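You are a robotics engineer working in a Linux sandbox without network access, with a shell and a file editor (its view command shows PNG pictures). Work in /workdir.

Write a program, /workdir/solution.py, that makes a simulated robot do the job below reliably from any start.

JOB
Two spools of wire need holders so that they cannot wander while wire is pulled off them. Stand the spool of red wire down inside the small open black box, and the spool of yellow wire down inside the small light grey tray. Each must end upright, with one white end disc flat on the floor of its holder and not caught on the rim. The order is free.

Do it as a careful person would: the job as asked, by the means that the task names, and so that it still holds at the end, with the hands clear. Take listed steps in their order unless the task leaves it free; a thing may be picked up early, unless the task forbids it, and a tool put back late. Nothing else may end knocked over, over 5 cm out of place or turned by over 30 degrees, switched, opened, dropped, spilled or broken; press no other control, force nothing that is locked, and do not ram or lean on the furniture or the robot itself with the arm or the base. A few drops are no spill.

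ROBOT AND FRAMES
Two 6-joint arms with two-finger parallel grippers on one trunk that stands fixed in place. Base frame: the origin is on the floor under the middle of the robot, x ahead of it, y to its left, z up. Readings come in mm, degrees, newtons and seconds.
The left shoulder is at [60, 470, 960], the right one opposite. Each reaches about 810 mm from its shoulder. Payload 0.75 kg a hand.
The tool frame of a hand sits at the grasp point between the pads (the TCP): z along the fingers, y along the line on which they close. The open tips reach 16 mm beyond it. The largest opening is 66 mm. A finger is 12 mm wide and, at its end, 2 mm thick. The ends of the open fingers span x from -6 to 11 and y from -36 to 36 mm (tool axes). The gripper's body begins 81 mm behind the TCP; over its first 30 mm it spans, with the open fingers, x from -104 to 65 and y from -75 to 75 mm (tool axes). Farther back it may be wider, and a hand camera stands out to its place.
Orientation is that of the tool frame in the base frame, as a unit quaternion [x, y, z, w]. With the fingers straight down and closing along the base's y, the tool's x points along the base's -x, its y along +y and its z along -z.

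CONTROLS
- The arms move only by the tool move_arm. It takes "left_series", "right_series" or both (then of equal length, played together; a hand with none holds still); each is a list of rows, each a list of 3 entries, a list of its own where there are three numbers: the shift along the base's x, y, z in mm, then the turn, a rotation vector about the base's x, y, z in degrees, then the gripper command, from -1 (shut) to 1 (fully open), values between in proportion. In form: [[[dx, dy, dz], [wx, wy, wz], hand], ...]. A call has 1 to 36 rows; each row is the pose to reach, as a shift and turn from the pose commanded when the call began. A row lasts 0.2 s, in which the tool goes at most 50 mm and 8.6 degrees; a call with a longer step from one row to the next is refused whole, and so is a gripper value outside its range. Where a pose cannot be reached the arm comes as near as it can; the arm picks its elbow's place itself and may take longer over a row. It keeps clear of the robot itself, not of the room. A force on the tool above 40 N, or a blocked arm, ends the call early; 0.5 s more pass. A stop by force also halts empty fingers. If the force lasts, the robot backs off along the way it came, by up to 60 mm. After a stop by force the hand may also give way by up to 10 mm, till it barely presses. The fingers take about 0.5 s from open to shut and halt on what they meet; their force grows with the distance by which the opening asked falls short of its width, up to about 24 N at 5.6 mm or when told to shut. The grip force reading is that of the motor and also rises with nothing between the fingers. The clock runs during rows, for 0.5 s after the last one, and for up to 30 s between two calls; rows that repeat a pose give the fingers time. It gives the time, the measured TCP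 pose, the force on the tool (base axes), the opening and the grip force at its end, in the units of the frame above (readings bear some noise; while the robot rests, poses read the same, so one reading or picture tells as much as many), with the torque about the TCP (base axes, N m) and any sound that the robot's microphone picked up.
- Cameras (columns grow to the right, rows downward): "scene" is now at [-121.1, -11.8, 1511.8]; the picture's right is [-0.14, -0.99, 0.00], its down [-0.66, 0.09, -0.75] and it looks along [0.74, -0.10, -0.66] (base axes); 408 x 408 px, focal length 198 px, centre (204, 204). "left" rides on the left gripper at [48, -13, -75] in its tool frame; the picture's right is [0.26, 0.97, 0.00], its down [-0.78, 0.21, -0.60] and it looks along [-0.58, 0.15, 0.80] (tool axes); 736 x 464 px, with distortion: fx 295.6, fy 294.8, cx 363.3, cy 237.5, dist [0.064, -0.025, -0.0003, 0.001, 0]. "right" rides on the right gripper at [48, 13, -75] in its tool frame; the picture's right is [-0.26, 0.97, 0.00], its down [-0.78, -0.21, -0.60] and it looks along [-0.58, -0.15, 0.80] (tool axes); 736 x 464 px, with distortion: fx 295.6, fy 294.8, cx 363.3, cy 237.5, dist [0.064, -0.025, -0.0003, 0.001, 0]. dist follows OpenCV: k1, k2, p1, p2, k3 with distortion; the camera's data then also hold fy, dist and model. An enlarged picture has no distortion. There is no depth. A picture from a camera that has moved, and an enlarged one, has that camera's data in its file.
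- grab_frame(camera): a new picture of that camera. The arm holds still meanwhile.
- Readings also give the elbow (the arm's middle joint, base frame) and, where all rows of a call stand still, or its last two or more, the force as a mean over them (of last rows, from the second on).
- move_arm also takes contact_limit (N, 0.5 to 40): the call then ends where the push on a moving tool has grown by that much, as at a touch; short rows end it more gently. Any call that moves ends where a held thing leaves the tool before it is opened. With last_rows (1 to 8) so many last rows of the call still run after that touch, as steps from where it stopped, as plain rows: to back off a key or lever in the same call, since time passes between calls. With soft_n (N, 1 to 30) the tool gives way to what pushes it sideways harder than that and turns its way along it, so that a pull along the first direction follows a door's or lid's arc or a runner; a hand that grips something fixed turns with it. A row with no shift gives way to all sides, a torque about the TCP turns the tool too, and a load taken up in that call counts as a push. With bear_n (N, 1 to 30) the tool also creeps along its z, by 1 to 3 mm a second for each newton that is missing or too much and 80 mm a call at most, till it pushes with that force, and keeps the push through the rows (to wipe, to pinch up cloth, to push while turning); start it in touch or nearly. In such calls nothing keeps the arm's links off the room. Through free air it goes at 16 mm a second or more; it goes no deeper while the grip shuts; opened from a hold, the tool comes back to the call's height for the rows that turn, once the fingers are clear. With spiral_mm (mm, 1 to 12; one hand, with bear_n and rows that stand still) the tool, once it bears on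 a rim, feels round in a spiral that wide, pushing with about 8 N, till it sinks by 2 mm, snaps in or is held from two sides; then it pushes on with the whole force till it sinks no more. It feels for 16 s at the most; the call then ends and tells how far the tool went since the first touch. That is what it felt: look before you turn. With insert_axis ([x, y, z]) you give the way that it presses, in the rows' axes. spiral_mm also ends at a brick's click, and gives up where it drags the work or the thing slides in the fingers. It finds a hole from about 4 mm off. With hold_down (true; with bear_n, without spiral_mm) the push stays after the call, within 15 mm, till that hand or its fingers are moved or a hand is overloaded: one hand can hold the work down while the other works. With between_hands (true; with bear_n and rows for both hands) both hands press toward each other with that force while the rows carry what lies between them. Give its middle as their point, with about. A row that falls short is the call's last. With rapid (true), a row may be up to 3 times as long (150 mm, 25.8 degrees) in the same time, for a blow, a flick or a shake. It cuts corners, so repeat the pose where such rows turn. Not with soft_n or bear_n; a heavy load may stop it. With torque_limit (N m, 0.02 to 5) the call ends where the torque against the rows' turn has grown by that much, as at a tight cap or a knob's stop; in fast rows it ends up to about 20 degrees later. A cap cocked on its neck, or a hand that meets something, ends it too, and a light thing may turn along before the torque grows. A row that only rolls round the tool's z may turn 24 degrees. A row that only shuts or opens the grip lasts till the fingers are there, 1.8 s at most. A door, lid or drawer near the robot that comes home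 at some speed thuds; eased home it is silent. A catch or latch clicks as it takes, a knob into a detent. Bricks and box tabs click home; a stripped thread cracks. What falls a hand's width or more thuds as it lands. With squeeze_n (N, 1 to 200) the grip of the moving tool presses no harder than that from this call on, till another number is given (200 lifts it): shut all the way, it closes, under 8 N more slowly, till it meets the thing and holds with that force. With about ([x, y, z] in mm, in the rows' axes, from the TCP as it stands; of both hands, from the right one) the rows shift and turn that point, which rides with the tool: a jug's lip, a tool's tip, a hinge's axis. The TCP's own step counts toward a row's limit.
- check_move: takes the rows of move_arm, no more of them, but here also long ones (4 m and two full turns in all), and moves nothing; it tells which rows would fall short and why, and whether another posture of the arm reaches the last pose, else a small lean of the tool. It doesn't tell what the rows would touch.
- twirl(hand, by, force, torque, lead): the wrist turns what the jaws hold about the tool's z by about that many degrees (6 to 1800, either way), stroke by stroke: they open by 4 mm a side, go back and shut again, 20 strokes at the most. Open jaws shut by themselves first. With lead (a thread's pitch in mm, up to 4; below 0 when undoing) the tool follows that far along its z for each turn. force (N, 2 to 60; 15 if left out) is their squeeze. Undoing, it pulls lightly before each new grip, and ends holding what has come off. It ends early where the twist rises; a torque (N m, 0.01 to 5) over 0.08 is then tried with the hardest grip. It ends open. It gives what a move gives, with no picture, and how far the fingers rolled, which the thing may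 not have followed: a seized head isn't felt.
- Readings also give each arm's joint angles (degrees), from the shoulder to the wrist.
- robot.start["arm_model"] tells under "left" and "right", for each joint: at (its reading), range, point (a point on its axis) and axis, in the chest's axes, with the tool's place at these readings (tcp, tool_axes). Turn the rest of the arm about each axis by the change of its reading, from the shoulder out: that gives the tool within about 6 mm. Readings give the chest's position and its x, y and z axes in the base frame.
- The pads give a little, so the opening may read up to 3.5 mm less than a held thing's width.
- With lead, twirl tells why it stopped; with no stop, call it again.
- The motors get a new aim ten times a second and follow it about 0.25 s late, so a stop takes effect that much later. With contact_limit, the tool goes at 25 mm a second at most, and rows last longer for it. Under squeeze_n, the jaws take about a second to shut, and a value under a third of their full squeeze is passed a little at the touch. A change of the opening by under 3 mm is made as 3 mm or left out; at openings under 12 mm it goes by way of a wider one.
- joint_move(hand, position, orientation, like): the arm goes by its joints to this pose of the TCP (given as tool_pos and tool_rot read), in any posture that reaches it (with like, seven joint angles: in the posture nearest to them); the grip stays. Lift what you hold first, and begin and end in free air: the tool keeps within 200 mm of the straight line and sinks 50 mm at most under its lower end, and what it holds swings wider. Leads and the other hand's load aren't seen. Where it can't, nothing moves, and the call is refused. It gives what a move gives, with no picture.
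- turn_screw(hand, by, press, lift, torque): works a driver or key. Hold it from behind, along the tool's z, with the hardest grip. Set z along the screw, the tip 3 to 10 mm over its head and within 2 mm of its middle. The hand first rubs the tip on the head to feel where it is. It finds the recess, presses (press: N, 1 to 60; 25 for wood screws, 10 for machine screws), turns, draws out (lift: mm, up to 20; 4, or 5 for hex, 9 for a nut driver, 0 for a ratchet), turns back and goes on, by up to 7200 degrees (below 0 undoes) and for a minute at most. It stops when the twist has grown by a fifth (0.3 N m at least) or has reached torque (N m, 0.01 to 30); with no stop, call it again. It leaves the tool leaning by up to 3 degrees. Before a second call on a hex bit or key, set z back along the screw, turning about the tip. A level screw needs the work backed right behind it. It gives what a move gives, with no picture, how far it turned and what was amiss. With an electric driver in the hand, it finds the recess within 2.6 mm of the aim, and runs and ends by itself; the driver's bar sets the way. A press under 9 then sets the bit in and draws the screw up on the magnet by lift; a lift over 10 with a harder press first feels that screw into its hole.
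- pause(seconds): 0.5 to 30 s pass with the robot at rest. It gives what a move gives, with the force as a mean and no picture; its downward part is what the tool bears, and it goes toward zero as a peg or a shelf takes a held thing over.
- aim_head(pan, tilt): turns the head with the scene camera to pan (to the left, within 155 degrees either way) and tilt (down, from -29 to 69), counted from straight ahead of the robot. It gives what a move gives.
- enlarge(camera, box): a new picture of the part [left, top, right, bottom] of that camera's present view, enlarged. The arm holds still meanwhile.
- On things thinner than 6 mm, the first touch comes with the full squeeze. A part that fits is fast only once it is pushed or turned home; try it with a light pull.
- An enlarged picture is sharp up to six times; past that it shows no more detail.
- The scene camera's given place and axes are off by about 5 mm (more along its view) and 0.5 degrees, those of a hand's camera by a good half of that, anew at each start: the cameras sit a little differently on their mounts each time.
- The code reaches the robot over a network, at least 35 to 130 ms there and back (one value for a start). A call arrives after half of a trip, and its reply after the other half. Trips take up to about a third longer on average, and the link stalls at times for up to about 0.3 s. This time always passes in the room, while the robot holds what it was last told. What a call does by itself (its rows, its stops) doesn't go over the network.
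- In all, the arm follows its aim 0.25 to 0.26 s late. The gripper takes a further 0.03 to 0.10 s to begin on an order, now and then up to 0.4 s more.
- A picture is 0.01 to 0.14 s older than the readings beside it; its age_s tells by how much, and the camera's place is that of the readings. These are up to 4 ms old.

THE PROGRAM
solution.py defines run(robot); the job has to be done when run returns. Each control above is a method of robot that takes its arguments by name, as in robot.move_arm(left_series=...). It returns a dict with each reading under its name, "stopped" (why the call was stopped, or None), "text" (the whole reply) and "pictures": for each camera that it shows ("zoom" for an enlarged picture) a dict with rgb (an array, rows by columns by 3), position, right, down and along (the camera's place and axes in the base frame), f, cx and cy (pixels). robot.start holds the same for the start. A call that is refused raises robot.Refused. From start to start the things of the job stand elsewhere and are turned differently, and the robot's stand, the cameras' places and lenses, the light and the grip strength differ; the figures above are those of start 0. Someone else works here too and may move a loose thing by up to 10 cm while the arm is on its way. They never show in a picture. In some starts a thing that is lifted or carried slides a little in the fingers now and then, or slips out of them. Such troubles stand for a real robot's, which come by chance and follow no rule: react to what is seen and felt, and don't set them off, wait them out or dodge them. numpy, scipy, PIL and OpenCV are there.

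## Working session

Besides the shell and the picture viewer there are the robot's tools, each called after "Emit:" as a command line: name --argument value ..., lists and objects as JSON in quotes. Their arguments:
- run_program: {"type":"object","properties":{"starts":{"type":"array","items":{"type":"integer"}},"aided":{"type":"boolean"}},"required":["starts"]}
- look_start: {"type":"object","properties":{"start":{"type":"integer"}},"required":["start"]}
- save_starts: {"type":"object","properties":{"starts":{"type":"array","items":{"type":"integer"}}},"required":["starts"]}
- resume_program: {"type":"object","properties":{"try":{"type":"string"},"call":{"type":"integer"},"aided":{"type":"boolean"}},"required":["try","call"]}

Start 0 reads:
t: 0.0
left_tool_pos: [310.4, 170.8, 1071.5]
left_tool_rot: [0.0, 1.0, 0.004, -0.004]
left_wrist_force: [-0.5, 0.7, 0.5]
left_ft_torque: [-0.04, -0.07, -0.02]
left_finger_gap: 66.0
left_finger_force: 0.1
left_joint angles: [50.0, 6.5, 0.0, 79.7, 0.1, 94.5, 50.0]
left_elbow: [120.2, 398.9, 1250.7]
right_tool_pos: [280.6, -73.1, 1070.1]
right_tool_rot: [-0.001, 1.0, -0.006, -0.003]
right_wrist_force: [0.4, -0.1, 0.9]
right_ft_torque: [0.02, -0.01, -0.01]
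right_finger_gap: 66.0
right_finger_force: 0.2
right_joint angles: [60.9, 20.6, 0.0, 59.8, 0.0, 100.4, 60.8]
right_elbow: [138.2, -328.8, 1220.0]
chest position: [-0.1, 0.1, 960.2]
chest axes: [[1.0, 0.0, 0.0], [0.0, 1.0, 0.0], [0.0, 0.0, 1.0]]
head pan, tilt: [-7.8, 41.4]
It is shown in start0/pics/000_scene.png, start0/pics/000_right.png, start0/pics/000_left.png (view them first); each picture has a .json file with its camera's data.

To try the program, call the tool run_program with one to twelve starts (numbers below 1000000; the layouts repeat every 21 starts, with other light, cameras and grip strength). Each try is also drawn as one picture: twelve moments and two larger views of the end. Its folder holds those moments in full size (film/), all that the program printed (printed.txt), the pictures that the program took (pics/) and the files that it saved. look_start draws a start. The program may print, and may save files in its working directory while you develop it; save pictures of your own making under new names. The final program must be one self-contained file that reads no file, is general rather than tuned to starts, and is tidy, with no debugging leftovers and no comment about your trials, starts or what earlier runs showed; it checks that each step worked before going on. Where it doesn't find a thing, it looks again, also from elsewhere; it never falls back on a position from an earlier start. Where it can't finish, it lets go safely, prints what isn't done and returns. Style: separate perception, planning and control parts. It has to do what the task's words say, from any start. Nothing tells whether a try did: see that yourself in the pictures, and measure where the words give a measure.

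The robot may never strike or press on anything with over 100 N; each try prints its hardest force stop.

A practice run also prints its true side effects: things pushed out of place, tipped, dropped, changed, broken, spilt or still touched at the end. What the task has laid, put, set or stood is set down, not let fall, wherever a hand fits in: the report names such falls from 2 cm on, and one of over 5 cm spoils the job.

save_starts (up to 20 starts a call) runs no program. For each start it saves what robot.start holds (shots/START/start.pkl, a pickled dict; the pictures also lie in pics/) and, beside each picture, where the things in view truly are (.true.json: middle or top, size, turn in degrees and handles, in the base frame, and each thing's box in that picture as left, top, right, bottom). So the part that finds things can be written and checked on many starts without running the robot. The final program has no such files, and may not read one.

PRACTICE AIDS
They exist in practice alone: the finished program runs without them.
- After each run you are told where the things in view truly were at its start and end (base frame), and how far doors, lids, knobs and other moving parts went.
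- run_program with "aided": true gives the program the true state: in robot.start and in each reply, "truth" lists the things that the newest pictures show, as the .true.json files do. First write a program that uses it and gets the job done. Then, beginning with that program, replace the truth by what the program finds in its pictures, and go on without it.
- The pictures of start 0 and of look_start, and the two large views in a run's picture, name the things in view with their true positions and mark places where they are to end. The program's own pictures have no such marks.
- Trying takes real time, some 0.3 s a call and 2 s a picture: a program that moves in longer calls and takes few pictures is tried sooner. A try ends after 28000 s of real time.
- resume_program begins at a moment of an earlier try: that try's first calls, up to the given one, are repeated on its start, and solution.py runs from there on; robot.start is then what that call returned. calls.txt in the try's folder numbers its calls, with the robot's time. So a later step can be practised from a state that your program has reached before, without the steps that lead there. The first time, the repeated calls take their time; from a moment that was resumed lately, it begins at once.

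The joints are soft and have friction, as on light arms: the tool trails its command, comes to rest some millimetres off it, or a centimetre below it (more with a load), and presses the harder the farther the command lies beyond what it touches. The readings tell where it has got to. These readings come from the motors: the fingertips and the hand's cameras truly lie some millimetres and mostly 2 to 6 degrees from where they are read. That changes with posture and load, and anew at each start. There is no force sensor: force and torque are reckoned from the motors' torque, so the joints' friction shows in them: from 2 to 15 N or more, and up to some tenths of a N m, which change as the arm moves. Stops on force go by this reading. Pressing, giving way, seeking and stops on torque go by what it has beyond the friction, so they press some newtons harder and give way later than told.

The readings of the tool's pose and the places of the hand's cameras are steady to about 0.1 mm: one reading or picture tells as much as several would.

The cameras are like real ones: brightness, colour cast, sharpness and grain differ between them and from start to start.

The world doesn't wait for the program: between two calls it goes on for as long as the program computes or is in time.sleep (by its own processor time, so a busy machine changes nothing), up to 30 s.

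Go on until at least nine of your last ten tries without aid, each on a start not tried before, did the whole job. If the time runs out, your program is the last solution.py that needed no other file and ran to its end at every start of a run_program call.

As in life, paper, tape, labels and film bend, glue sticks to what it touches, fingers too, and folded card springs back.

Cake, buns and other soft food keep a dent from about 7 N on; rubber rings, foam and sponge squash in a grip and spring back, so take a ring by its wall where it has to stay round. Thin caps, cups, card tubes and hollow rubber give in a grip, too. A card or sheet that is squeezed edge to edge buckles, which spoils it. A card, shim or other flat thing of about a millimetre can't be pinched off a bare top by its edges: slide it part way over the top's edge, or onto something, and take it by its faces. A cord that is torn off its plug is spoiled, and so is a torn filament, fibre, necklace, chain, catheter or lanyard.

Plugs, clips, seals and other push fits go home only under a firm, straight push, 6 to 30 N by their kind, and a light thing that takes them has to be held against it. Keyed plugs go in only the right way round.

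```bash
cd /workdir; ls -laR . | head -50; cat start0/pics/*.json; nproc; python3 -c "import cv2, scipy, numpy; print(cv2.__version__, scipy.__version__, numpy.__version__)"; pip list 2>/dev/null
```

```text
.:
total 16
drwxr-xr-x  4 agent agent 4096 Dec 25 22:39 .
drwxr-xr-x 22 root  root  4096 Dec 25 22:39 ..
drwxr-xr-x  2 agent agent 4096 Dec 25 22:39 pics
drwxr-xr-x  3 agent agent 4096 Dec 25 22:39 start0

./pics:
total 8
drwxr-xr-x 2 agent agent 4096 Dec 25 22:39 .
drwxr-xr-x 4 agent agent 4096 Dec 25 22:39 ..

./start0:
total 12
drwxr-xr-x 3 agent agent 4096 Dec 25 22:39 .
drwxr-xr-x 4 agent agent 4096 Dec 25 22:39 ..
drwxr-xr-x 2 agent agent 4096 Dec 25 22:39 pics

./start0/pics:
total 1276
drwxr-xr-x 2 agent agent   4096 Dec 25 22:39 .
drwxr-xr-x 3 agent agent   4096 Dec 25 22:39 ..
-rw-r--r-- 1 agent agent    272 Jan  1  1970 000_left.json
-rw-r--r-- 1 agent agent 542729 Jan  1  1970 000_left.png
-rw-r--r-- 1 agent agent    273 Jan  1  1970 000_right.json
-rw-r--r-- 1 agent agent 488667 Jan  1  1970 000_right.png
-rw-r--r-- 1 agent agent    198 Jan  1  1970 000_scene.json
-rw-r--r-- 1 agent agent 248258 Jan  1  1970 000_scene.png
{"position": [262.8, 156.8, 1146.8], "right": [-0.2561, 0.9665, 0.0108], "down": [0.7809, 0.2003, 0.5916], "along": [0.5698, 0.1599, -0.8061], "f": 295.6, "cx": 363.3, "cy": 237.5, "fy": 294.8, "dist": [0.064, -0.025, -0.0003, 0.001, 0], "model": "radial", "age_s": 0.042}{"position": [233.0, -58.2, 1144.9], "right": [0.2546, 0.967, -0.0142], "down": [0.7806, -0.1968, 0.5932], "along": [0.5708, -0.1621, -0.8049], "f": 295.6, "cx": 363.3, "cy": 237.5, "fy": 294.8, "dist": [0.064, -0.025, -0.0003, 0.001, 0], "model": "radial", "age_s": 0.023}{"position": [-121.1, -11.8, 1511.8], "right": [-0.1357, -0.9908, 0.0], "down": [-0.6552, 0.0897,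 -0.7501], "along": [0.7432, -0.1018, -0.6613], "f": 198.4, "cx": 204.0, "cy": 204.0, "age_s": 0.053}2
4.12.0 1.16.1 2.3.5
```

View /workdir/start0/pics/000_scene.png

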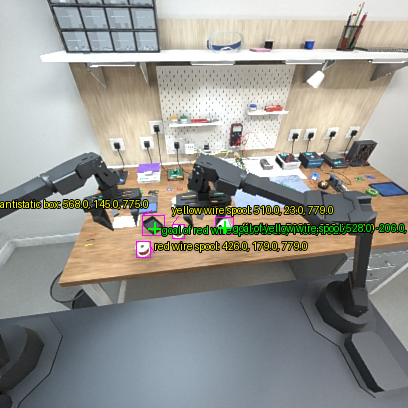

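View /workdir/start0/pics/000_right.png

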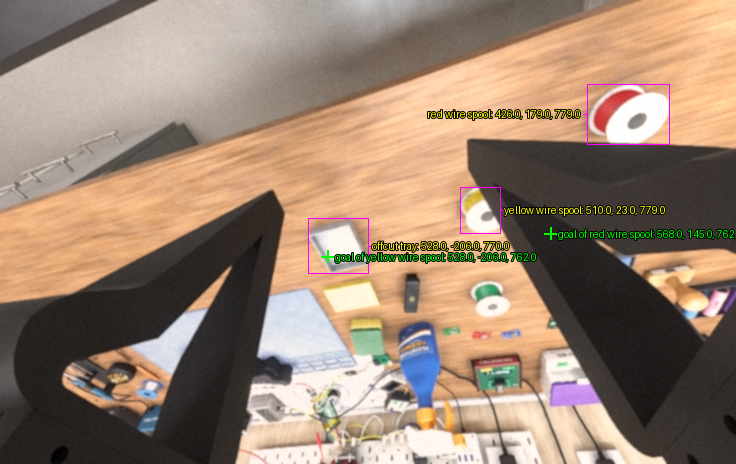

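View /workdir/start0/pics/000_left.png

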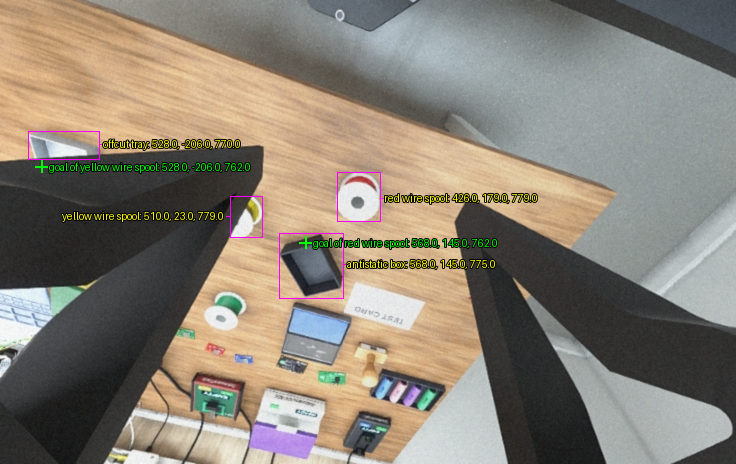

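Emit:
save_starts --starts '[0,1,2,3,4,5,6,7,8,9,10]'

```text
shots/0: start.pkl, pics/000_scene.true.json, pics/000_right.true.json, pics/000_left.true.json
shots/1: start.pkl, pics/000_scene.true.json, pics/000_right.true.json, pics/000_left.true.json
shots/2: start.pkl, pics/000_scene.true.json, pics/000_right.true.json, pics/000_left.true.json
shots/3: start.pkl, pics/000_scene.true.json, pics/000_right.true.json, pics/000_left.true.json
shots/4: start.pkl, pics/000_scene.true.json, pics/000_right.true.json, pics/000_left.true.json
shots/5: start.pkl, pics/000_scene.true.json, pics/000_right.true.json, pics/000_left.true.json
shots/6: start.pkl, pics/000_scene.true.json, pics/000_right.true.json, pics/000_left.true.json
shots/7: start.pkl, pics/000_scene.true.json, pics/000_right.true.json, pics/000_left.true.json
shots/8: start.pkl, pics/000_scene.true.json, pics/000_right.true.json, pics/000_left.true.json
shots/9: start.pkl, pics/000_scene.true.json, pics/000_right.true.json, pics/000_left.true.json
shots/10: start.pkl, pics/000_scene.true.json, pics/000_right.true.json, pics/000_left.true.json
```

Emit:
look_start --start 1

```text
t: 0.0
left_tool_pos: [356.9, 218.6, 1009.6]
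left_tool_rot: [0.001, 1.0, 0.004, -0.003]
left_wrist_force: [1.0, -0.5, -0.5]
left_ft_torque: [0.0, -0.02, -0.01]
left_finger_gap: 66.1
left_finger_force: 0.1
left_joint angles: [40.2, 6.7, 0.0, 91.2, 0.0, 82.7, 40.2]
left_elbow: [132.1, 409.0, 1251.0]
right_tool_pos: [350.2, -55.0, 1026.6]
right_tool_rot: [0.0, 1.0, -0.007, -0.004]
right_wrist_force: [0.2, -0.5, -0.4]
right_ft_torque: [0.05, -0.02, 0.01]
right_finger_gap: 66.1
right_finger_force: 0.1
right_joint angles: [55.1, 32.9, 0.0, 48.1, 0.0, 99.9, 55.0]
right_elbow: [182.0, -294.8, 1179.0]
chest position: [-0.1, -0.0, 960.0]
chest axes: [[1.0, -0.0002, 0.0], [0.0002, 1.0, 0.0], [0.0, 0.0, 1.0]]
head pan, tilt: [-4.0, 45.6]
pictures: runs/002_start1/pics/000_scene.png, runs/002_start1/pics/000_right.png, runs/002_start1/pics/000_left.png
```

```bash
cd /workdir; ls shots/0 shots/0/pics; for f in shots/0/pics/*.true.json; do echo $f; cat $f; echo; done; python3 -c "
import pickle
d=pickle.load(open('shots/0/start.pkl','rb'))
for k,v in d.items():
    if k=='pictures':
        for c,p in v.items():
            print(c,{a:(b if a!='rgb' else b.shape) for a,b in p.items()})
    else: print(k,repr(v))
"
```

```text
shots/0:
pics
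start.pkl

shots/0/pics:
000_left.json
000_left.png
000_left.true.json
000_right.json
000_right.png
000_right.true.json
000_scene.json
000_scene.png
000_scene.true.json
shots/0/pics/000_left.true.json
{"time_s": 0.0, "things": [{"name": "red wire spool", "centre": [426.0, 179.0, 779.0], "size": [56.0, 56.0, 38.0], "yaw": 85.0, "tilt": 0, "foot_top_z": [760.0, 798.0], "box": [337, 172, 380, 221]}, {"name": "antistatic box", "top": [568.0, 145.0, 762.0], "size": [82.0, 57.0], "yaw": -142.0}, {"name": "yellow wire spool", "centre": [510.0, 23.0, 779.0], "size": [56.0, 56.0, 38.0], "yaw": 119.0, "tilt": 0, "foot_top_z": [760.0, 798.0], "box": [230, 196, 262, 237]}, {"name": "offcut tray", "top": [528.0, -206.0, 762.0], "size": [82.0, 62.0], "yaw": -178.0}, {"name": "antistatic box", "centre": [568.0, 145.0, 775.0], "size": [90.0, 65.0, 30.0], "yaw": -142.0, "tilt": 0, "foot_top_z": [760.0, 790.0], "box": [279, 233, 343, 298]}, {"name": "offcut tray", "centre": [528.0, -206.0, 770.0], "size": [90.0, 70.0, 20.0], "yaw": -178.0, "tilt": 0, "foot_top_z": [760.0, 780.0], "box": [28, 131, 99, 159]}]}
shots/0/pics/000_right.true.json
{"time_s": 0.0, "things": [{"name": "red wire spool", "centre": [426.0, 179.0, 779.0], "size": [56.0, 56.0, 38.0], "yaw": 85.0, "tilt": 0, "foot_top_z": [760.0, 798.0], "box": [587, 84, 669, 144]}, {"name": "antistatic box", "top": [568.0, 145.0, 762.0], "size": [82.0, 57.0], "yaw": -142.0}, {"name": "yellow wire spool", "centre": [510.0, 23.0, 779.0], "size": [56.0, 56.0, 38.0], "yaw": 119.0, "tilt": 0, "foot_top_z": [760.0, 798.0], "box": [460, 187, 500, 233]}, {"name": "offcut tray", "top": [528.0, -206.0, 762.0], "size": [82.0, 62.0], "yaw": -178.0}, {"name": "antistatic box", "centre": [568.0, 145.0, 775.0], "size": [90.0, 65.0, 30.0], "yaw": -142.0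, "tilt": 0, "foot_top_z": [760.0, 790.0]}, {"name": "offcut tray", "centre": [528.0, -206.0, 770.0], "size": [90.0, 70.0, 20.0], "yaw": -178.0, "tilt": 0, "foot_top_z": [760.0, 780.0], "box": [308, 218, 368, 273]}]}
shots/0/pics/000_scene.true.json
{"time_s": 0.0, "things": [{"name": "red wire spool", "centre": [426.0, 179.0, 779.0], "size": [56.0, 56.0, 38.0], "yaw": 85.0, "tilt": 0, "foot_top_z": [760.0, 798.0], "box": [136, 241, 150, 257]}, {"name": "antistatic box", "top": [568.0, 145.0, 762.0], "size": [82.0, 57.0], "yaw": -142.0}, {"name": "yellow wire spool", "centre": [510.0, 23.0, 779.0], "size": [56.0, 56.0, 38.0], "yaw": 119.0, "tilt": 0, "foot_top_z": [760.0, 798.0], "box": [172, 224, 184, 238]}, {"name": "offcut tray", "top": [528.0, -206.0, 762.0], "size": [82.0, 62.0], "yaw": -178.0}, {"name": "antistatic box", "centre": [568.0, 145.0, 775.0], "size": [90.0, 65.0, 30.0], "yaw": -142.0, "tilt": 0, "foot_top_z": [760.0, 790.0], "box": [142, 215, 164, 235]}, {"name": "offcut tray", "centre": [528.0, -206.0, 770.0], "size": [90.0, 70.0, 20.0], "yaw": -178.0, "tilt": 0, "foot_top_z": [760.0, 780.0], "box": [215, 217, 233, 234]}]}
stopped None
text 't: 0.0\nleft_tool_pos: [310.4, 170.8, 1071.5]\nleft_tool_rot: [0.0, 1.0, 0.004, -0.004]\nleft_wrist_force: [-0.5, 0.7, 0.5]\nleft_ft_torque: [-0.04, -0.07, -0.02]\nleft_finger_gap: 66.0\nleft_finger_force: 0.1\nleft_joint angles: [50.0, 6.5, 0.0, 79.7, 0.1, 94.5, 50.0]\nleft_elbow: [120.2, 398.9, 1250.7]\nright_tool_pos: [280.6, -73.1, 1070.1]\nright_tool_rot: [-0.001, 1.0, -0.006, -0.003]\nright_wrist_force: [0.4, -0.1, 0.9]\nright_ft_torque: [0.02, -0.01, -0.01]\nright_finger_gap: 66.0\nright_finger_force: 0.2\nright_joint angles: [60.9, 20.6, 0.0, 59.8, 0.0, 100.4, 60.8]\nright_elbow: [138.2, -328.8, 1220.0]\nchest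 position: [-0.1, 0.1, 960.2]\nchest axes: [[1.0, 0.0, 0.0], [0.0, 1.0, 0.0], [0.0, 0.0, 1.0]]\nhead pan, tilt: [-7.8, 41.4]'
t 0.0
left_tool_pos [310.4, 170.8, 1071.5]
left_tool_rot [0.0, 1.0, 0.004, -0.004]
left_wrist_force [-0.5, 0.7, 0.5]
left_ft_torque [-0.04, -0.07, -0.02]
left_finger_gap 66.0
left_finger_force 0.1
left_joint angles [50.0, 6.5, 0.0, 79.7, 0.1, 94.5, 50.0]
left_elbow [120.2, 398.9, 1250.7]
right_tool_pos [280.6, -73.1, 1070.1]
right_tool_rot [-0.001, 1.0, -0.006, -0.003]
right_wrist_force [0.4, -0.1, 0.9]
right_ft_torque [0.02, -0.01, -0.01]
right_finger_gap 66.0
right_finger_force 0.2
right_joint angles [60.9, 20.6, 0.0, 59.8, 0.0, 100.4, 60.8]
right_elbow [138.2, -328.8, 1220.0]
chest position [-0.1, 0.1, 960.2]
chest axes [[1.0, 0.0, 0.0], [0.0, 1.0, 0.0], [0.0, 0.0, 1.0]]
head pan, tilt [-7.8, 41.4]
scene {'position': array([-121.1,  -11.8, 1511.8]), 'right': array([-0.1357, -0.9908,  0.    ]), 'down': array([-0.6552,  0.0897, -0.7501]), 'along': array([ 0.7432, -0.1018, -0.6613]), 'f': 198.4, 'cx': 204.0, 'cy': 204.0, 'age_s': 0.053, 'rgb': (408, 408, 3)}
right {'position': array([ 233. ,  -58.2, 1144.9]), 'right': array([ 0.2546,  0.967 , -0.0142]), 'down': array([ 0.7806, -0.1968,  0.5932]), 'along': array([ 0.5708, -0.1621, -0.8049]), 'f': 295.6, 'cx': 363.3, 'cy': 237.5, 'fy': 294.8, 'dist': array([ 0.064 , -0.025 , -0.0003,  0.001 ,  0.    ]), 'model': 'radial', 'age_s': 0.023, 'rgb': (464, 736, 3)}
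left {'position': array([ 262.8,  156.8, 1146.8]), 'right': array([-0.2561,  0.9665,  0.0108]), 'down': array([0.7809, 0.2003, 0.5916]), 'along': array([ 0.5698,  0.1599, -0.8061]), 'f': 295.6, 'cx': 363.3, 'cy': 237.5, 'fy': 294.8, 'dist': array([ 0.064 , -0.025 , -0.0003,  0.001 ,  0.    ]), 'model': 'radial', 'age_s': 0.042, 'rgb': (464, 736, 3)}
arm_model {'left': {'at': [50.04, 6.49, 0.0, 79.69, 0.07, 94.53, 50.0], 'range': [[-175.0, 175.0], [-104.0, 70.0], [0.0, 0.0], [2.0, 178.0], [-175.0, 175.0], [-105.0, 126.0], [-175.0, 175.0]], 'point': [[60.0, 470.0, -48.0], [60.0, 470.0, 0.0], [60.0, 470.0, 0.0], [119.8, 398.7, 291.3], [247.9, 245.7, 304.7], [312.0, 169.2, 311.3], [311.1, 170.1, 206.6]], 'axis': [[0.0, 0.0, -1.0], [0.7665, 0.6422, 0.0], [0.0, 0.0, 0.0], [0.7665, 0.6422, 0.0], [-0.6408, 0.7648, -0.0666], [0.7665, 0.6422, -0.0012], [0.0088, -0.0087, 0.9999]], 'slides': [False, False, False, False, False, False, False], 'tcp': [310.3, 170.9, 111.6], 'tool_axes': [[-1.0, 0.0, 0.0081], [0.0001, 1.0, 0.0087], [-0.0081, 0.0087, -0.9999]]}, 'right': {'at': [60.94, 20.58, 0.0, 59.84, 0.03, 100.43, 60.83], 'range': [[-175.0, 175.0], [-104.0, 70.0], [0.0, 0.0], [2.0, 178.0], [-175.0, 175.0], [-105.0, 126.0], [-175.0, 175.0]], 'point': [[60.0, -470.0, -48.1], [60.0, -470.0, 0.0], [60.0, -470.0, 0.0], [138.3, -329.1, 259.9], [234.1, -156.7, 293.2], [282.0, -70.5, 309.9], [281.2, -71.9, 205.1]], 'axis': [[0.0, 0.0, 1.0], [-0.8741, 0.4857, 0.0], [0.0, 0.0, 0.0], [-0.8741, 0.4857, 0.0], [0.479, 0.8619, 0.1664], [-0.8742, 0.4856, 0.0006], [-0.0077, -0.0127, -0.9999]], 'slides': [False, False, False, False, False, False, False], 'tcp': [280.5, -73.1, 110.1], 'tool_axes': [[-1.0, -0.0012, 0.0069], [-0.0012, 0.9999, -0.0127], [-0.0069, -0.0127, -0.9999]]}}
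```

View /workdir/runs/002_start1/pics/000_scene.png

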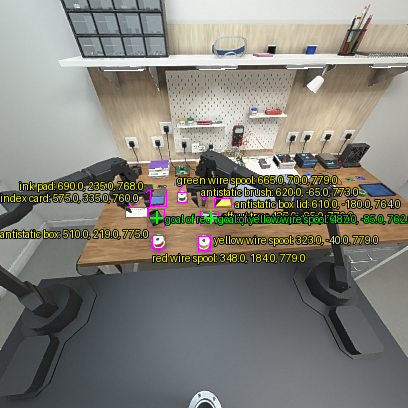

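```bash
cd /workdir; cat > lay.py <<'E'
import json,glob,pickle,sys
for s in sorted(int(x.split('/')[1]) for x in glob.glob('shots/*')):
    seen={}
    for f in glob.glob(f'shots/{s}/pics/*.true.json'):
        for t in json.load(open(f))['things']:
            if 'centre' in t: seen[t['name']]=t
    d=pickle.load(open(f'shots/{s}/start.pkl','rb'))
    print(s,d['left_tool_pos'],d['right_tool_pos'],d['head pan, tilt'],d['chest position'],d['pictures']['scene']['position'],d['pictures']['scene']['f'])
    for n,t in sorted(seen.items()): print('    ',n,t['centre'],t['size'],t['yaw'],t['tilt'])
E
python3 lay.py
python3 - <<'E'
import pickle,numpy as np,cv2
ims=[]
for s in range(9):
    d=pickle.load(open(f'/workdir/shots/{s}/start.pkl','rb'))
    ims.append(cv2.resize(d['pictures']['scene']['rgb'][120:300,40:340],None,fx=2,fy=2,interpolation=cv2.INTER_CUBIC))
m=np.vstack([np.hstack(ims[i*3:i*3+3]) for i in range(3)])
cv2.imwrite('/workdir/pics/m.png',m[...,::-1])
E
```

```text
0 [310.4, 170.8, 1071.5] [280.6, -73.1, 1070.1] [-7.8, 41.4] [-0.1, 0.1, 960.2] [-121.1  -11.8 1511.8] 198.4
     antistatic box [568.0, 145.0, 775.0] [90.0, 65.0, 30.0] -142.0 0
     offcut tray [528.0, -206.0, 770.0] [90.0, 70.0, 20.0] -178.0 0
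     red wire spool [426.0, 179.0, 779.0] [56.0, 56.0, 38.0] 85.0 0
     yellow wire spool [510.0, 23.0, 779.0] [56.0, 56.0, 38.0] 119.0 0
1 [356.9, 218.6, 1009.6] [350.2, -55.0, 1026.6] [-4.0, 45.6] [-0.1, -0.0, 960.0] [-123.9   -5.8 1505.7] 168.7
     antistatic box [510.0, 219.0, 775.0] [90.0, 65.0, 30.0] 27.0 0
     antistatic box lid [610.0, -180.0, 764.0] [94.0, 69.0, 9.0] -90.0 0
     antistatic brush [620.0, -65.0, 773.0] [90.0, 26.0, 27.0] -15.0 0
     cable offcut [443.0, 480.0, 762.0] [37.0, 10.0, 5.0] -90.0 0
     flux remover spray [755.0, -75.0, 872.0] [99.0, 52.0, 225.0] -70.0 0Traceback (most recent call last):
  File "/workdir/lay.py", line 9, in <module>
    for n,t in sorted(seen.items()): print('    ',n,t['centre'],t['size'],t['yaw'],t['tilt'])
                                                                ~^^^^^^^^
KeyError: 'size'
```

View /workdir/pics/m.png

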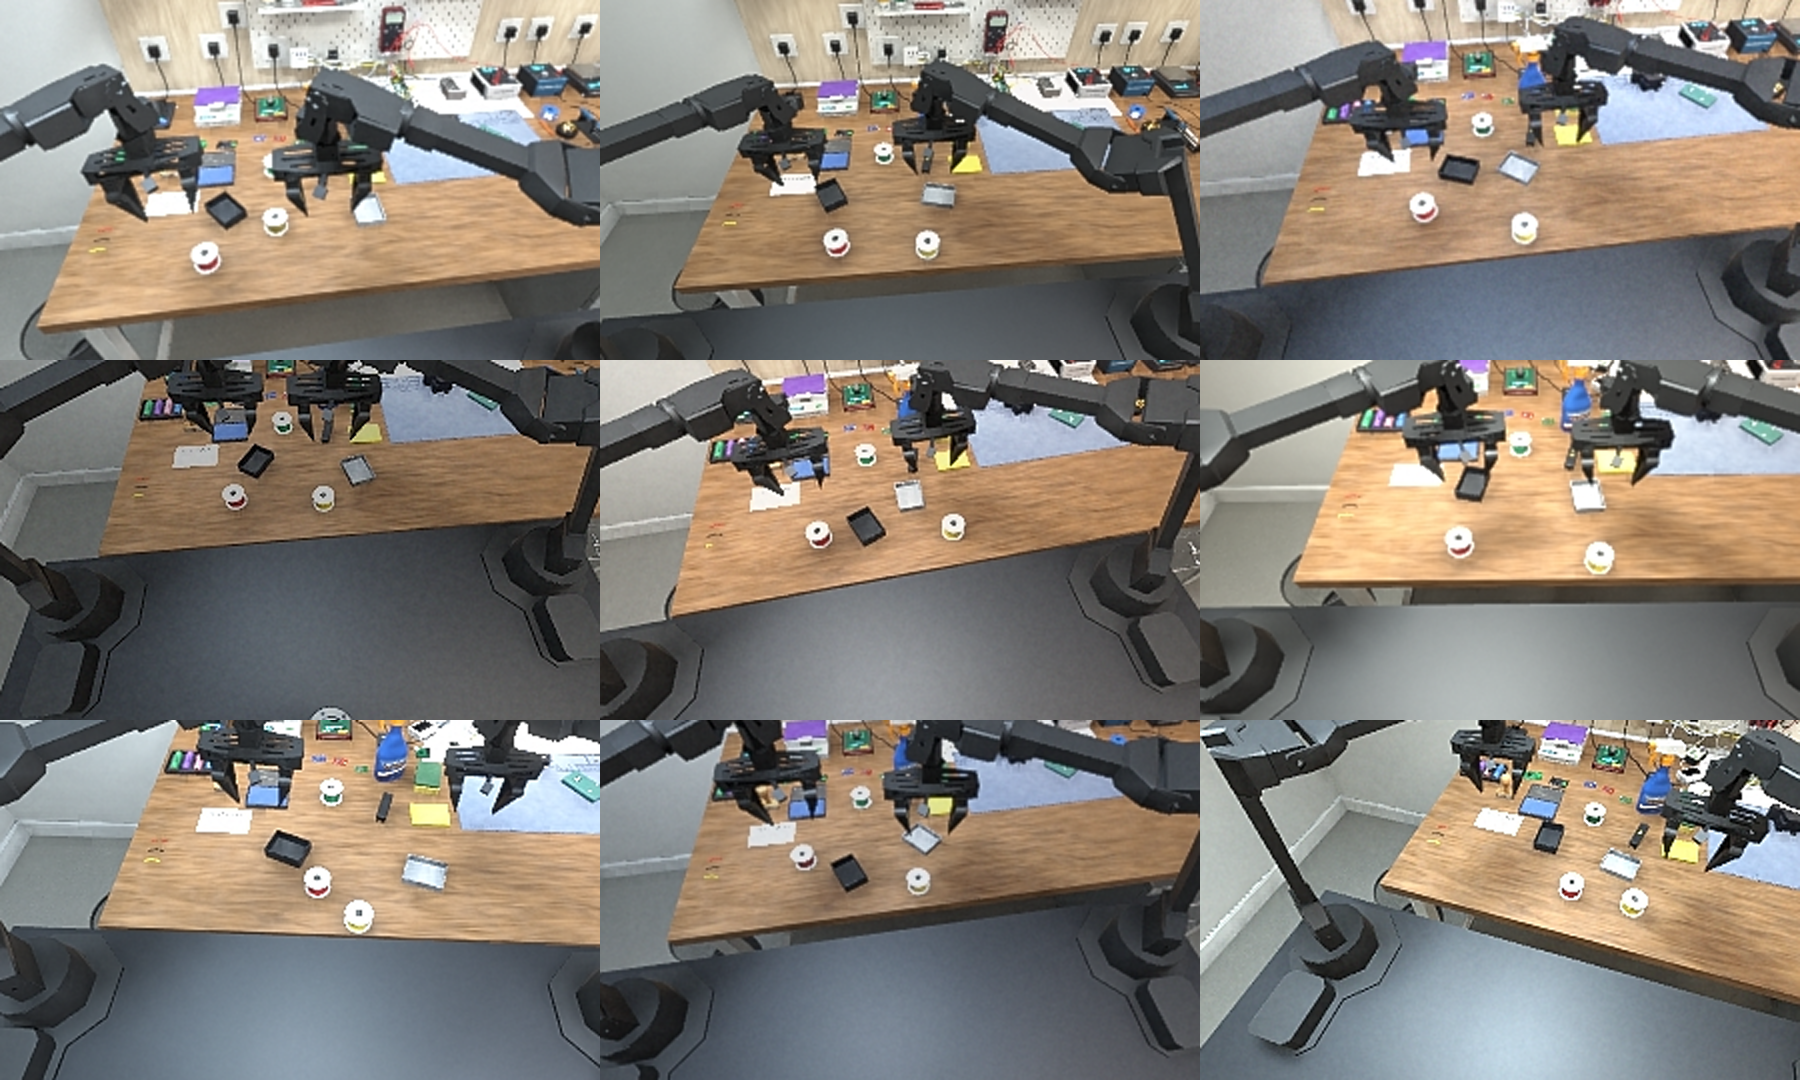

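```bash
cd /workdir; cat > lay.py <<'E'
import json,glob,pickle,sys
allt={}
for s in sorted(int(x.split('/')[1]) for x in glob.glob('shots/*')):
    seen={}
    for f in glob.glob(f'shots/{s}/pics/*.true.json'):
        for t in json.load(open(f))['things']:
            if 'centre' in t and 'size' in t: seen[t['name']]=t
            allt[(t['name'],'top' in t)]=t
    d=pickle.load(open(f'shots/{s}/start.pkl','rb'))
    print(s,d['left_tool_pos'],d['right_tool_pos'],d['head pan, tilt'],d['chest position'],d['pictures']['scene']['position'],d['pictures']['scene']['f'],d['pictures']['left']['f'],d['pictures']['left']['dist'])
    for n,t in sorted(seen.items()):
        if n in('antistatic box','offcut tray','red wire spool','yellow wire spool'):print('    ',n,t['centre'],t['size'],t['yaw'],t['tilt'])
for k,t in allt.items(): print({a:b for a,b in t.items() if a!='box'})
E
python3 lay.py
```

```text
0 [310.4, 170.8, 1071.5] [280.6, -73.1, 1070.1] [-7.8, 41.4] [-0.1, 0.1, 960.2] [-121.1  -11.8 1511.8] 198.4 295.6 [ 0.064  -0.025  -0.0003  0.001   0.    ]
     antistatic box [568.0, 145.0, 775.0] [90.0, 65.0, 30.0] -142.0 0
     offcut tray [528.0, -206.0, 770.0] [90.0, 70.0, 20.0] -178.0 0
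     red wire spool [426.0, 179.0, 779.0] [56.0, 56.0, 38.0] 85.0 0
     yellow wire spool [510.0, 23.0, 779.0] [56.0, 56.0, 38.0] 119.0 0
1 [356.9, 218.6, 1009.6] [350.2, -55.0, 1026.6] [-4.0, 45.6] [-0.1, -0.0, 960.0] [-123.9   -5.8 1505.7] 168.7 295.6 [ 0.064  -0.025  -0.0003  0.001   0.    ]
     antistatic box [510.0, 219.0, 775.0] [90.0, 65.0, 30.0] 27.0 0
     offcut tray [487.0, -85.0, 770.0] [90.0, 70.0, 20.0] 76.0 0
     red wire spool [348.0, 184.0, 779.0] [56.0, 56.0, 38.0] -88.0 0
     yellow wire spool [323.0, -40.0, 779.0] [56.0, 56.0, 38.0] 57.0 0
2 [324.7, 140.6, 1000.4] [330.7, -126.8, 1008.0] [-6.9, 50.7] [0.0, 0.0, 959.9] [-129.    -9.4 1498.5] 179.3 295.6 [ 0.064  -0.025  -0.0003  0.001   0.    ]
     antistatic box [464.0, 87.0, 775.0] [90.0, 65.0, 30.0] 70.0 0
     offcut tray [454.0, -65.0, 770.0] [90.0, 70.0, 20.0] -126.0 0
     red wire spool [355.0, 170.0, 779.0] [56.0, 56.0, 38.0] -48.0 0
     yellow wire spool [271.0, -58.0, 779.0] [56.0, 56.0, 38.0] 13.0 0
3 [322.1, 148.0, 1053.1] [285.2, -53.1, 1057.8] [-5.5, 61.8] [0.1, 0.1, 960.2] [-141.1   -6.4 1484.4] 156.4 295.6 [ 0.064  -0.025  -0.0003  0.001   0.    ]
     antistatic box [474.0, 152.0, 775.0] [90.0, 65.0, 30.0] -34.0 0
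     offcut tray [417.0, -138.0, 770.0] [90.0, 70.0, 20.0] 16.0 0
     red wire spool [351.0, 206.0, 779.0] [56.0, 56.0, 38.0] 8.0 0
     yellow wire spool [322.0, -32.0, 779.0] [56.0, 56.0, 38.0] -76.0 0
4 [323.1, 143.6, 1013.4] [331.1, -125.8, 1006.6] [-11.5, 56.6] [-0.1, 0.1, 959.9] [-136.   -14.5 1490.7] 166.2 295.6 [ 0.064  -0.025  -0.0003  0.001   0.    ]
     antistatic box [364.0, 45.0, 775.0] [90.0, 65.0, 30.0] 23.0 0
     offcut tray [444.0, -82.0, 770.0] [90.0, 70.0, 20.0] 1.0 0
     red wire spool [358.0, 163.0, 779.0] [56.0, 56.0, 38.0] -74.0 0
     yellow wire spool [314.0, -173.0, 779.0] [56.0, 56.0, 38.0] -38.0 0
5 [335.0, 115.2, 1017.3] [326.5, -136.7, 1005.5] [-0.4, 54.4] [-0.1, -0.0, 960.0] [-1.3220e+02 -5.0000e-01  1.4935e+03] 195.2 295.6 [ 0.064  -0.025  -0.0003  0.001   0.    ]
     antistatic box [529.0, 136.0, 775.0] [90.0, 65.0, 30.0] 167.0 0
     offcut tray [490.0, -142.0, 770.0] [90.0, 70.0, 20.0] -176.0 0
     red wire spool [351.0, 152.0, 779.0] [56.0, 56.0, 38.0] -90.0 0
     yellow wire spool [307.0, -149.0, 779.0] [56.0, 56.0, 38.0] 137.0 0
6 [329.7, 129.8, 1035.2] [386.2, -246.1, 974.9] [2.0, 57.1] [0.0, 0.1, 960.0] [-135.2    2.5 1490.1] 192.4 295.6 [ 0.064  -0.025  -0.0003  0.001   0.    ]
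     antistatic box [429.0, 115.0, 775.0] [90.0, 65.0, 30.0] 68.0 0
     offcut tray [376.0, -198.0, 770.0] [90.0, 70.0, 20.0] 75.0 0
     red wire spool [334.0, 41.0, 779.0] [56.0, 56.0, 38.0] 4.0 0
     yellow wire spool [252.0, -48.0, 779.0] [56.0, 56.0, 38.0] 149.0 0
7 [316.6, 159.2, 1064.8] [278.5, -80.0, 1041.6] [-9.2, 57.4] [-0.0, -0.0, 960.0] [-136.5  -11.4 1489.6] 163.0 295.6 [ 0.064  -0.025  -0.0003  0.001   0.    ]
     antistatic box [391.0, 114.0, 775.0] [90.0, 65.0, 30.0] -156.0 0
     offcut tray [482.0, -92.0, 770.0] [90.0, 70.0, 20.0] 41.0 0
     red wire spool [456.0, 232.0, 779.0] [56.0, 56.0, 38.0] 87.0 0
     yellow wire spool [333.0, -61.0, 779.0] [56.0, 56.0, 38.0] -81.0 0
8 [402.1, 255.6, 1034.4] [334.0, -118.8, 1024.7] [17.2, 54.1] [0.0, -0.0, 960.1] [-135.3   22.2 1493.9] 176.4 295.6 [ 0.064  -0.025  -0.0003  0.001   0.    ]
     antistatic box [543.0, 173.0, 775.0] [90.0, 65.0, 30.0] -1.0 0
     offcut tray [504.0, -32.0, 770.0] [90.0, 70.0, 20.0] 79.0 0
     red wire spool [392.0, 75.0, 779.0] [56.0, 56.0, 38.0] 107.0 0
     yellow wire spool [388.0, -79.0, 779.0] [56.0, 56.0, 38.0] -140.0 0
9 [337.4, 106.4, 1012.5] [321.6, -148.7, 1022.5] [1.2, 61.1] [-0.1, -0.1, 960.1] [-1.3990e+02  1.4000e+00  1.4852e+03] 158.3 295.6 [ 0.064  -0.025  -0.0003  0.001   0.    ]
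     antistatic box [454.0, 93.0, 775.0] [90.0, 65.0, 30.0] -174.0 0
     offcut tray [487.0, -179.0, 770.0] [90.0, 70.0, 20.0] 74.0 0
     red wire spool [348.0, 153.0, 779.0] [56.0, 56.0, 38.0] -53.0 0
     yellow wire spool [412.0, -73.0, 779.0] [56.0, 56.0, 38.0] -57.0 0
10 [393.3, 141.4, 972.9] [322.5, -145.4, 1032.0] [-2.4, 56.2] [0.2, 0.0, 960.1] [-134.2   -3.  1491.3] 175.3 295.6 [ 0.064  -0.025  -0.0003  0.001   0.    ]
     antistatic box [486.0, 120.0, 775.0] [90.0, 65.0, 30.0] 62.0 0
     offcut tray [459.0, -23.0, 770.0] [90.0, 70.0, 20.0] -80.0 0
     red wire spool [281.0, 57.0, 779.0] [56.0, 56.0, 38.0] -134.0 0
     yellow wire spool [362.0, -111.0, 779.0] [56.0, 56.0, 38.0] 100.0 0
{'name': 'red wire spool', 'centre': [281.0, 57.0, 779.0], 'size': [56.0, 56.0, 38.0], 'yaw': -134.0, 'tilt': 0, 'foot_top_z': [760.0, 798.0]}
{'name': 'antistatic box', 'top': [486.0, 120.0, 762.0], 'size': [82.0, 57.0], 'yaw': 62.0}
{'name': 'yellow wire spool', 'centre': [362.0, -111.0, 779.0], 'size': [56.0, 56.0, 38.0], 'yaw': 100.0, 'tilt': 0, 'foot_top_z': [760.0, 798.0]}
{'name': 'offcut tray', 'top': [459.0, -23.0, 762.0], 'size': [82.0, 62.0], 'yaw': -80.0}
{'name': 'antistatic box', 'centre': [486.0, 120.0, 775.0], 'size': [90.0, 65.0, 30.0], 'yaw': 62.0, 'tilt': 0, 'foot_top_z': [760.0, 790.0]}
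{'name': 'offcut tray', 'centre': [459.0, -23.0, 770.0], 'size': [90.0, 70.0, 20.0], 'yaw': -80.0, 'tilt': 0, 'foot_top_z': [760.0, 780.0]}
{'name': 'index card', 'centre': [525.0, 335.0, 760.0], 'size': [127.0, 76.0, 0.0], 'yaw': -90.0, 'tilt': 0, 'foot_top_z': [760.0, 760.0]}
{'name': 'antistatic brush', 'centre': [570.0, -65.0, 773.0], 'size': [90.0, 26.0, 27.0], 'yaw': -15.0, 'tilt': 0, 'foot_top_z': [760.0, 787.0]}
{'name': 'cable offcut', 'centre': [453.0, 480.0, 762.0], 'size': [37.0, 10.0, 5.0], 'yaw': -90.0, 'tilt': 0, 'foot_top_z': [760.0, 764.0]}
{'name': 'antistatic box lid', 'centre': [560.0, -180.0, 764.0], 'size': [94.0, 69.0, 9.0], 'yaw': -90.0, 'tilt': 0, 'foot_top_z': [760.0, 769.0]}
{'name': 'ink pad', 'centre': [640.0, 235.0, 768.0], 'size': [110.0, 144.0, 16.0], 'yaw': -90.0, 'tilt': 0, 'foot_top_z': [760.0, 776.0]}
{'name': 'flux remover spray trigger', 'centre': [695.0, -46.0, 940.0], 'handles': [[692.0, -40.0, 935.0]], 'moves': 'turns', 'axis': [-0.94, -0.34, 0.0], 'pivot': [696.0, -50.0, 963.0], 'now': -0.0, 'shut_open': [0.0, 20.0]}
{'name': 'green wire spool', 'centre': [615.0, 70.0, 779.0], 'size': [56.0, 56.0, 38.0], 'yaw': -90.0, 'tilt': 0, 'foot_top_z': [760.0, 798.0]}
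{'name': 'rubber stamp', 'centre': [640.0, 350.0, 799.0], 'size': [62.0, 32.0, 78.0], 'yaw': -90.0, 'tilt': 0, 'foot_top_z': [760.0, 838.0], 'handles': [[640.0, 350.0, 821.0]]}
{'name': 'flux remover spray', 'centre': [705.0, -125.0, 872.0], 'size': [99.0, 52.0, 225.0], 'yaw': -70.0, 'tilt': 0, 'foot_top_z': [760.0, 985.0]}
{'name': 'sponge', 'centre': [685.0, -235.0, 776.0], 'corners': [[734.0, -213.0, 763.0], [646.0, -198.0, 763.0], [636.0, -257.0, 777.0], [724.0, -272.0, 789.0]], 'top_z': 792.0}
```

```bash
cd /workdir; python3 - <<'E'
import pickle,numpy as np,cv2
ims=[]
for s in [1,2,4]:
    d=pickle.load(open(f'/workdir/shots/{s}/start.pkl','rb'))
    ims.append(np.hstack([d['pictures']['left']['rgb'],d['pictures']['right']['rgb']]))
m=np.vstack(ims)
cv2.imwrite('/workdir/pics/m.png',m[...,::-1])
E
```

```text
(no output)
```

View /workdir/pics/m.png

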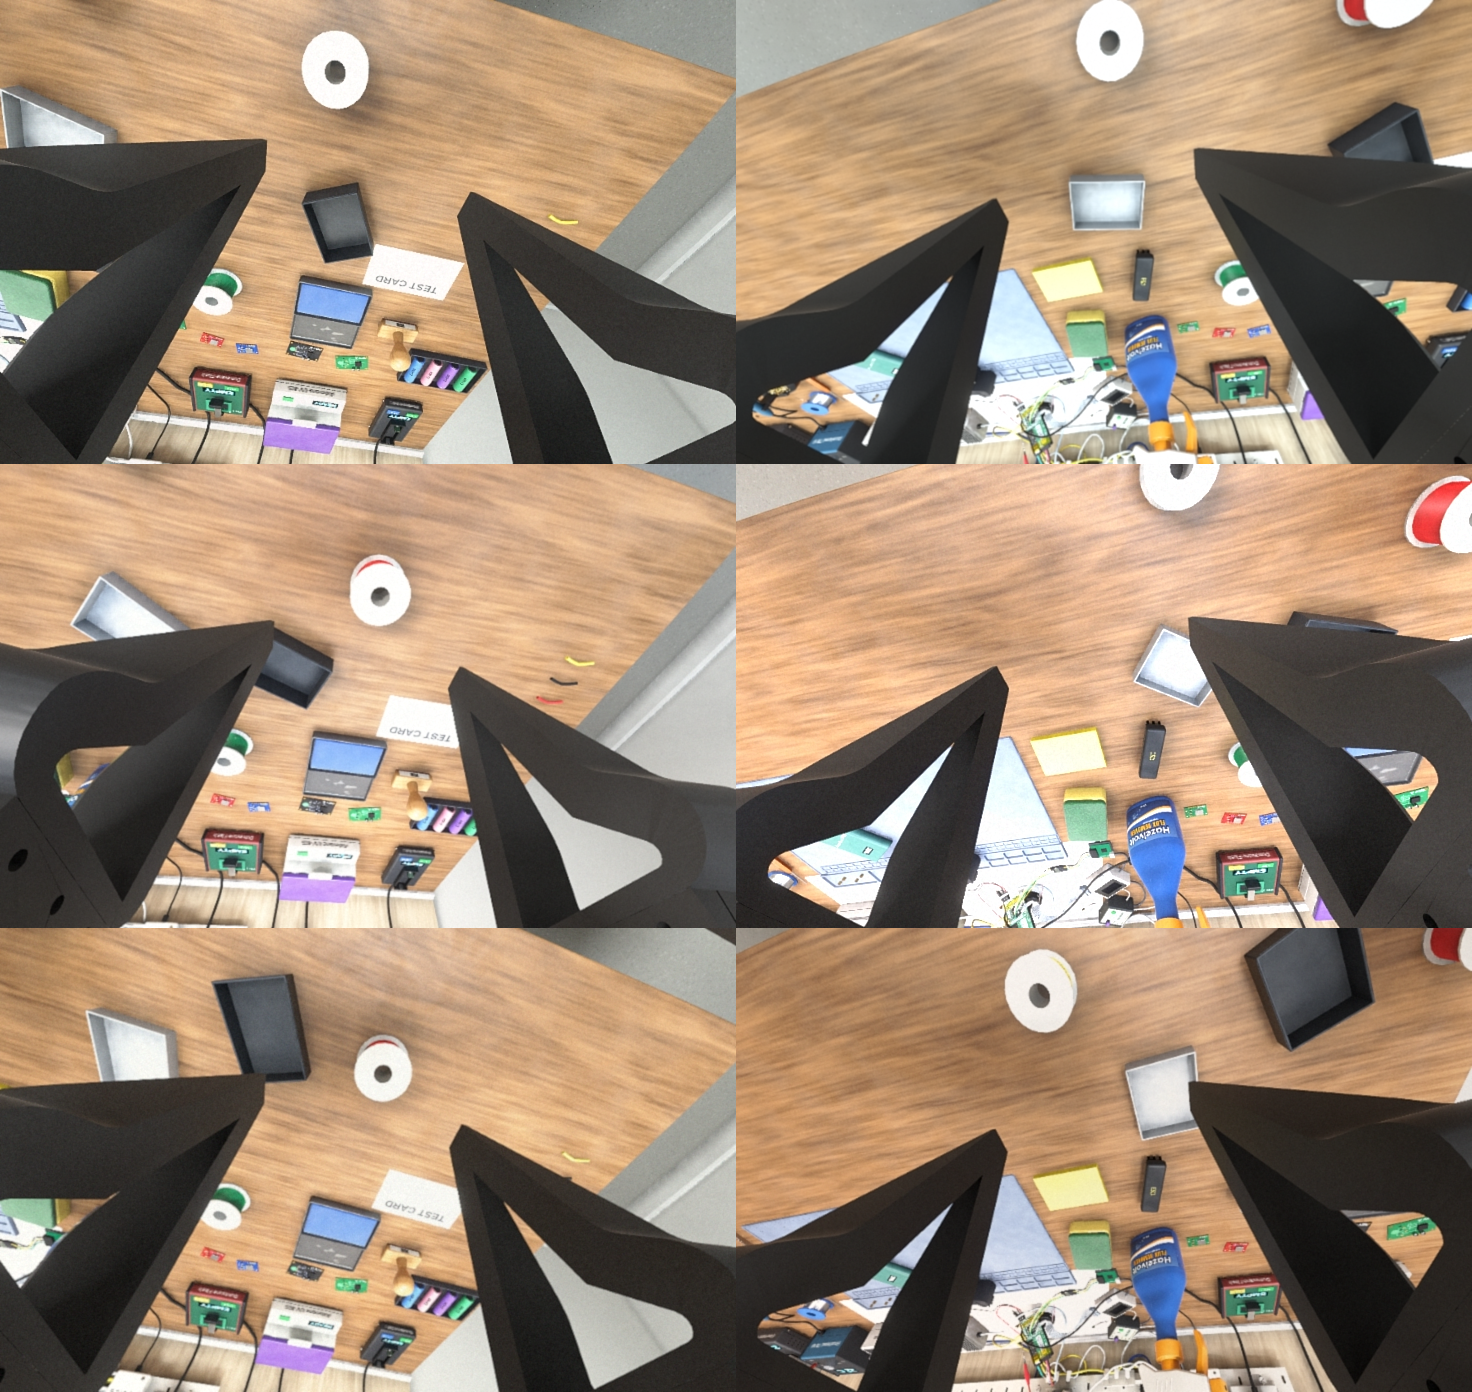

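```bash
cd /workdir; cat > solution.py <<'E'
import numpy as np, pickle, os, time
from scipy.spatial.transform import Rotation as Rot
DOWN=np.diag([-1.,1,-1])
def down(yaw): return Rot.from_euler('z',yaw,degrees=True).as_matrix()@DOWN
LOG=[]
class Arm:
    def __init__(s,robot,side):
        s.r=robot;s.side=side;s.last=robot.start
        s.p=np.array(robot.start[side+'_tool_pos']);s.R=Rot.from_quat(robot.start[side+'_tool_rot']).as_matrix();s.g=1
    def go(s,p=None,R=None,g=None,step=30,tag='',hold=1,**kw):
        p=s.p if p is None else np.array(p,float);R=s.R if R is None else R
        if g is not None:s.g=g
        d=p-s.p;w=Rot.from_matrix(R@s.R.T).as_rotvec(degrees=True)
        n=int(max(1,np.ceil(np.linalg.norm(d)/step),np.ceil(np.linalg.norm(w)/7)))
        rows=[[list(d*(i+1)/n),list(w*(i+1)/n),s.g] for i in range(n)]
        rows+= [rows[-1]]*hold
        t=time.time()
        o=s.r.move_arm(**{s.side+'_series':rows},**kw)
        s.p,s.R=p,R;s.last=o
        m=np.array(o[s.side+'_tool_pos']);Rm=Rot.from_quat(o[s.side+'_tool_rot']).as_matrix()
        print(tag,'t',o['t'],'cmd',p.round(1),'err',(m-p).round(1),Rot.from_matrix(Rm@R.T).as_rotvec(degrees=True).round(1),'F',o[s.side+'_wrist_force'],'gap',o[s.side+'_finger_gap'],o[s.side+'_finger_force'],o['stopped'],list(o['pictures']),round(time.time()-t,1))
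        LOG.append((tag,o))
        return o
def run(robot):
    print(os.getcwd(),os.listdir('.'))
    T={t['name']:t for t in robot.start['truth'] if 'centre' in t}
    L=Arm(robot,'left');Rr=Arm(robot,'right')
    o=robot.aim_head(pan=0,tilt=52);print(o['text']);LOG.append(('head',o))
    o=Rr.go([330,-330,1000],tag='R aside');print(o['text'])
    L.go([330,330,1000],tag='L aside')
    o=robot.enlarge(camera='scene',box=[124,130,284,260]);print(o['text']);LOG.append(('zoom',o))
    print({k:(v if k!='rgb' else v.shape) for k,v in o['pictures']['zoom'].items()})
    c=np.array(T['red wire spool']['centre']);b=T['antistatic box']
    L.go([c[0],c[1],930],down(0),tag='above')
    L.go([c[0],c[1],870],tag='above2')
    L.go([c[0],c[1],835],tag='above3')
    o=robot.enlarge(camera='left',box=[180,0,560,240]);print(o['text']);LOG.append(('zoom',o))
    print({k:(v if k!='rgb' else v.shape) for k,v in o['pictures']['zoom'].items()})
    for i in range(4): L.go(L.p+[2,0,0],tag='dx')
    for i in range(4): L.go(L.p-[2,0,0],tag='dx-')
    for i in range(4): L.go(L.p+[0,2,0],tag='dy')
    for i in range(4): L.go(L.p-[0,2,0],tag='dy-')
    bc=b['centre']
    yaw=(b['yaw']-90+90)%180-90
    L.go([c[0],c[1],900],tag='up')
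    L.go([bc[0],bc[1],900],down(yaw),tag='box')
    L.go([bc[0],bc[1],850],down(yaw),tag='box2')
    pickle.dump(LOG,open('log.pkl','wb'))
E
```

```text
(no output)
```

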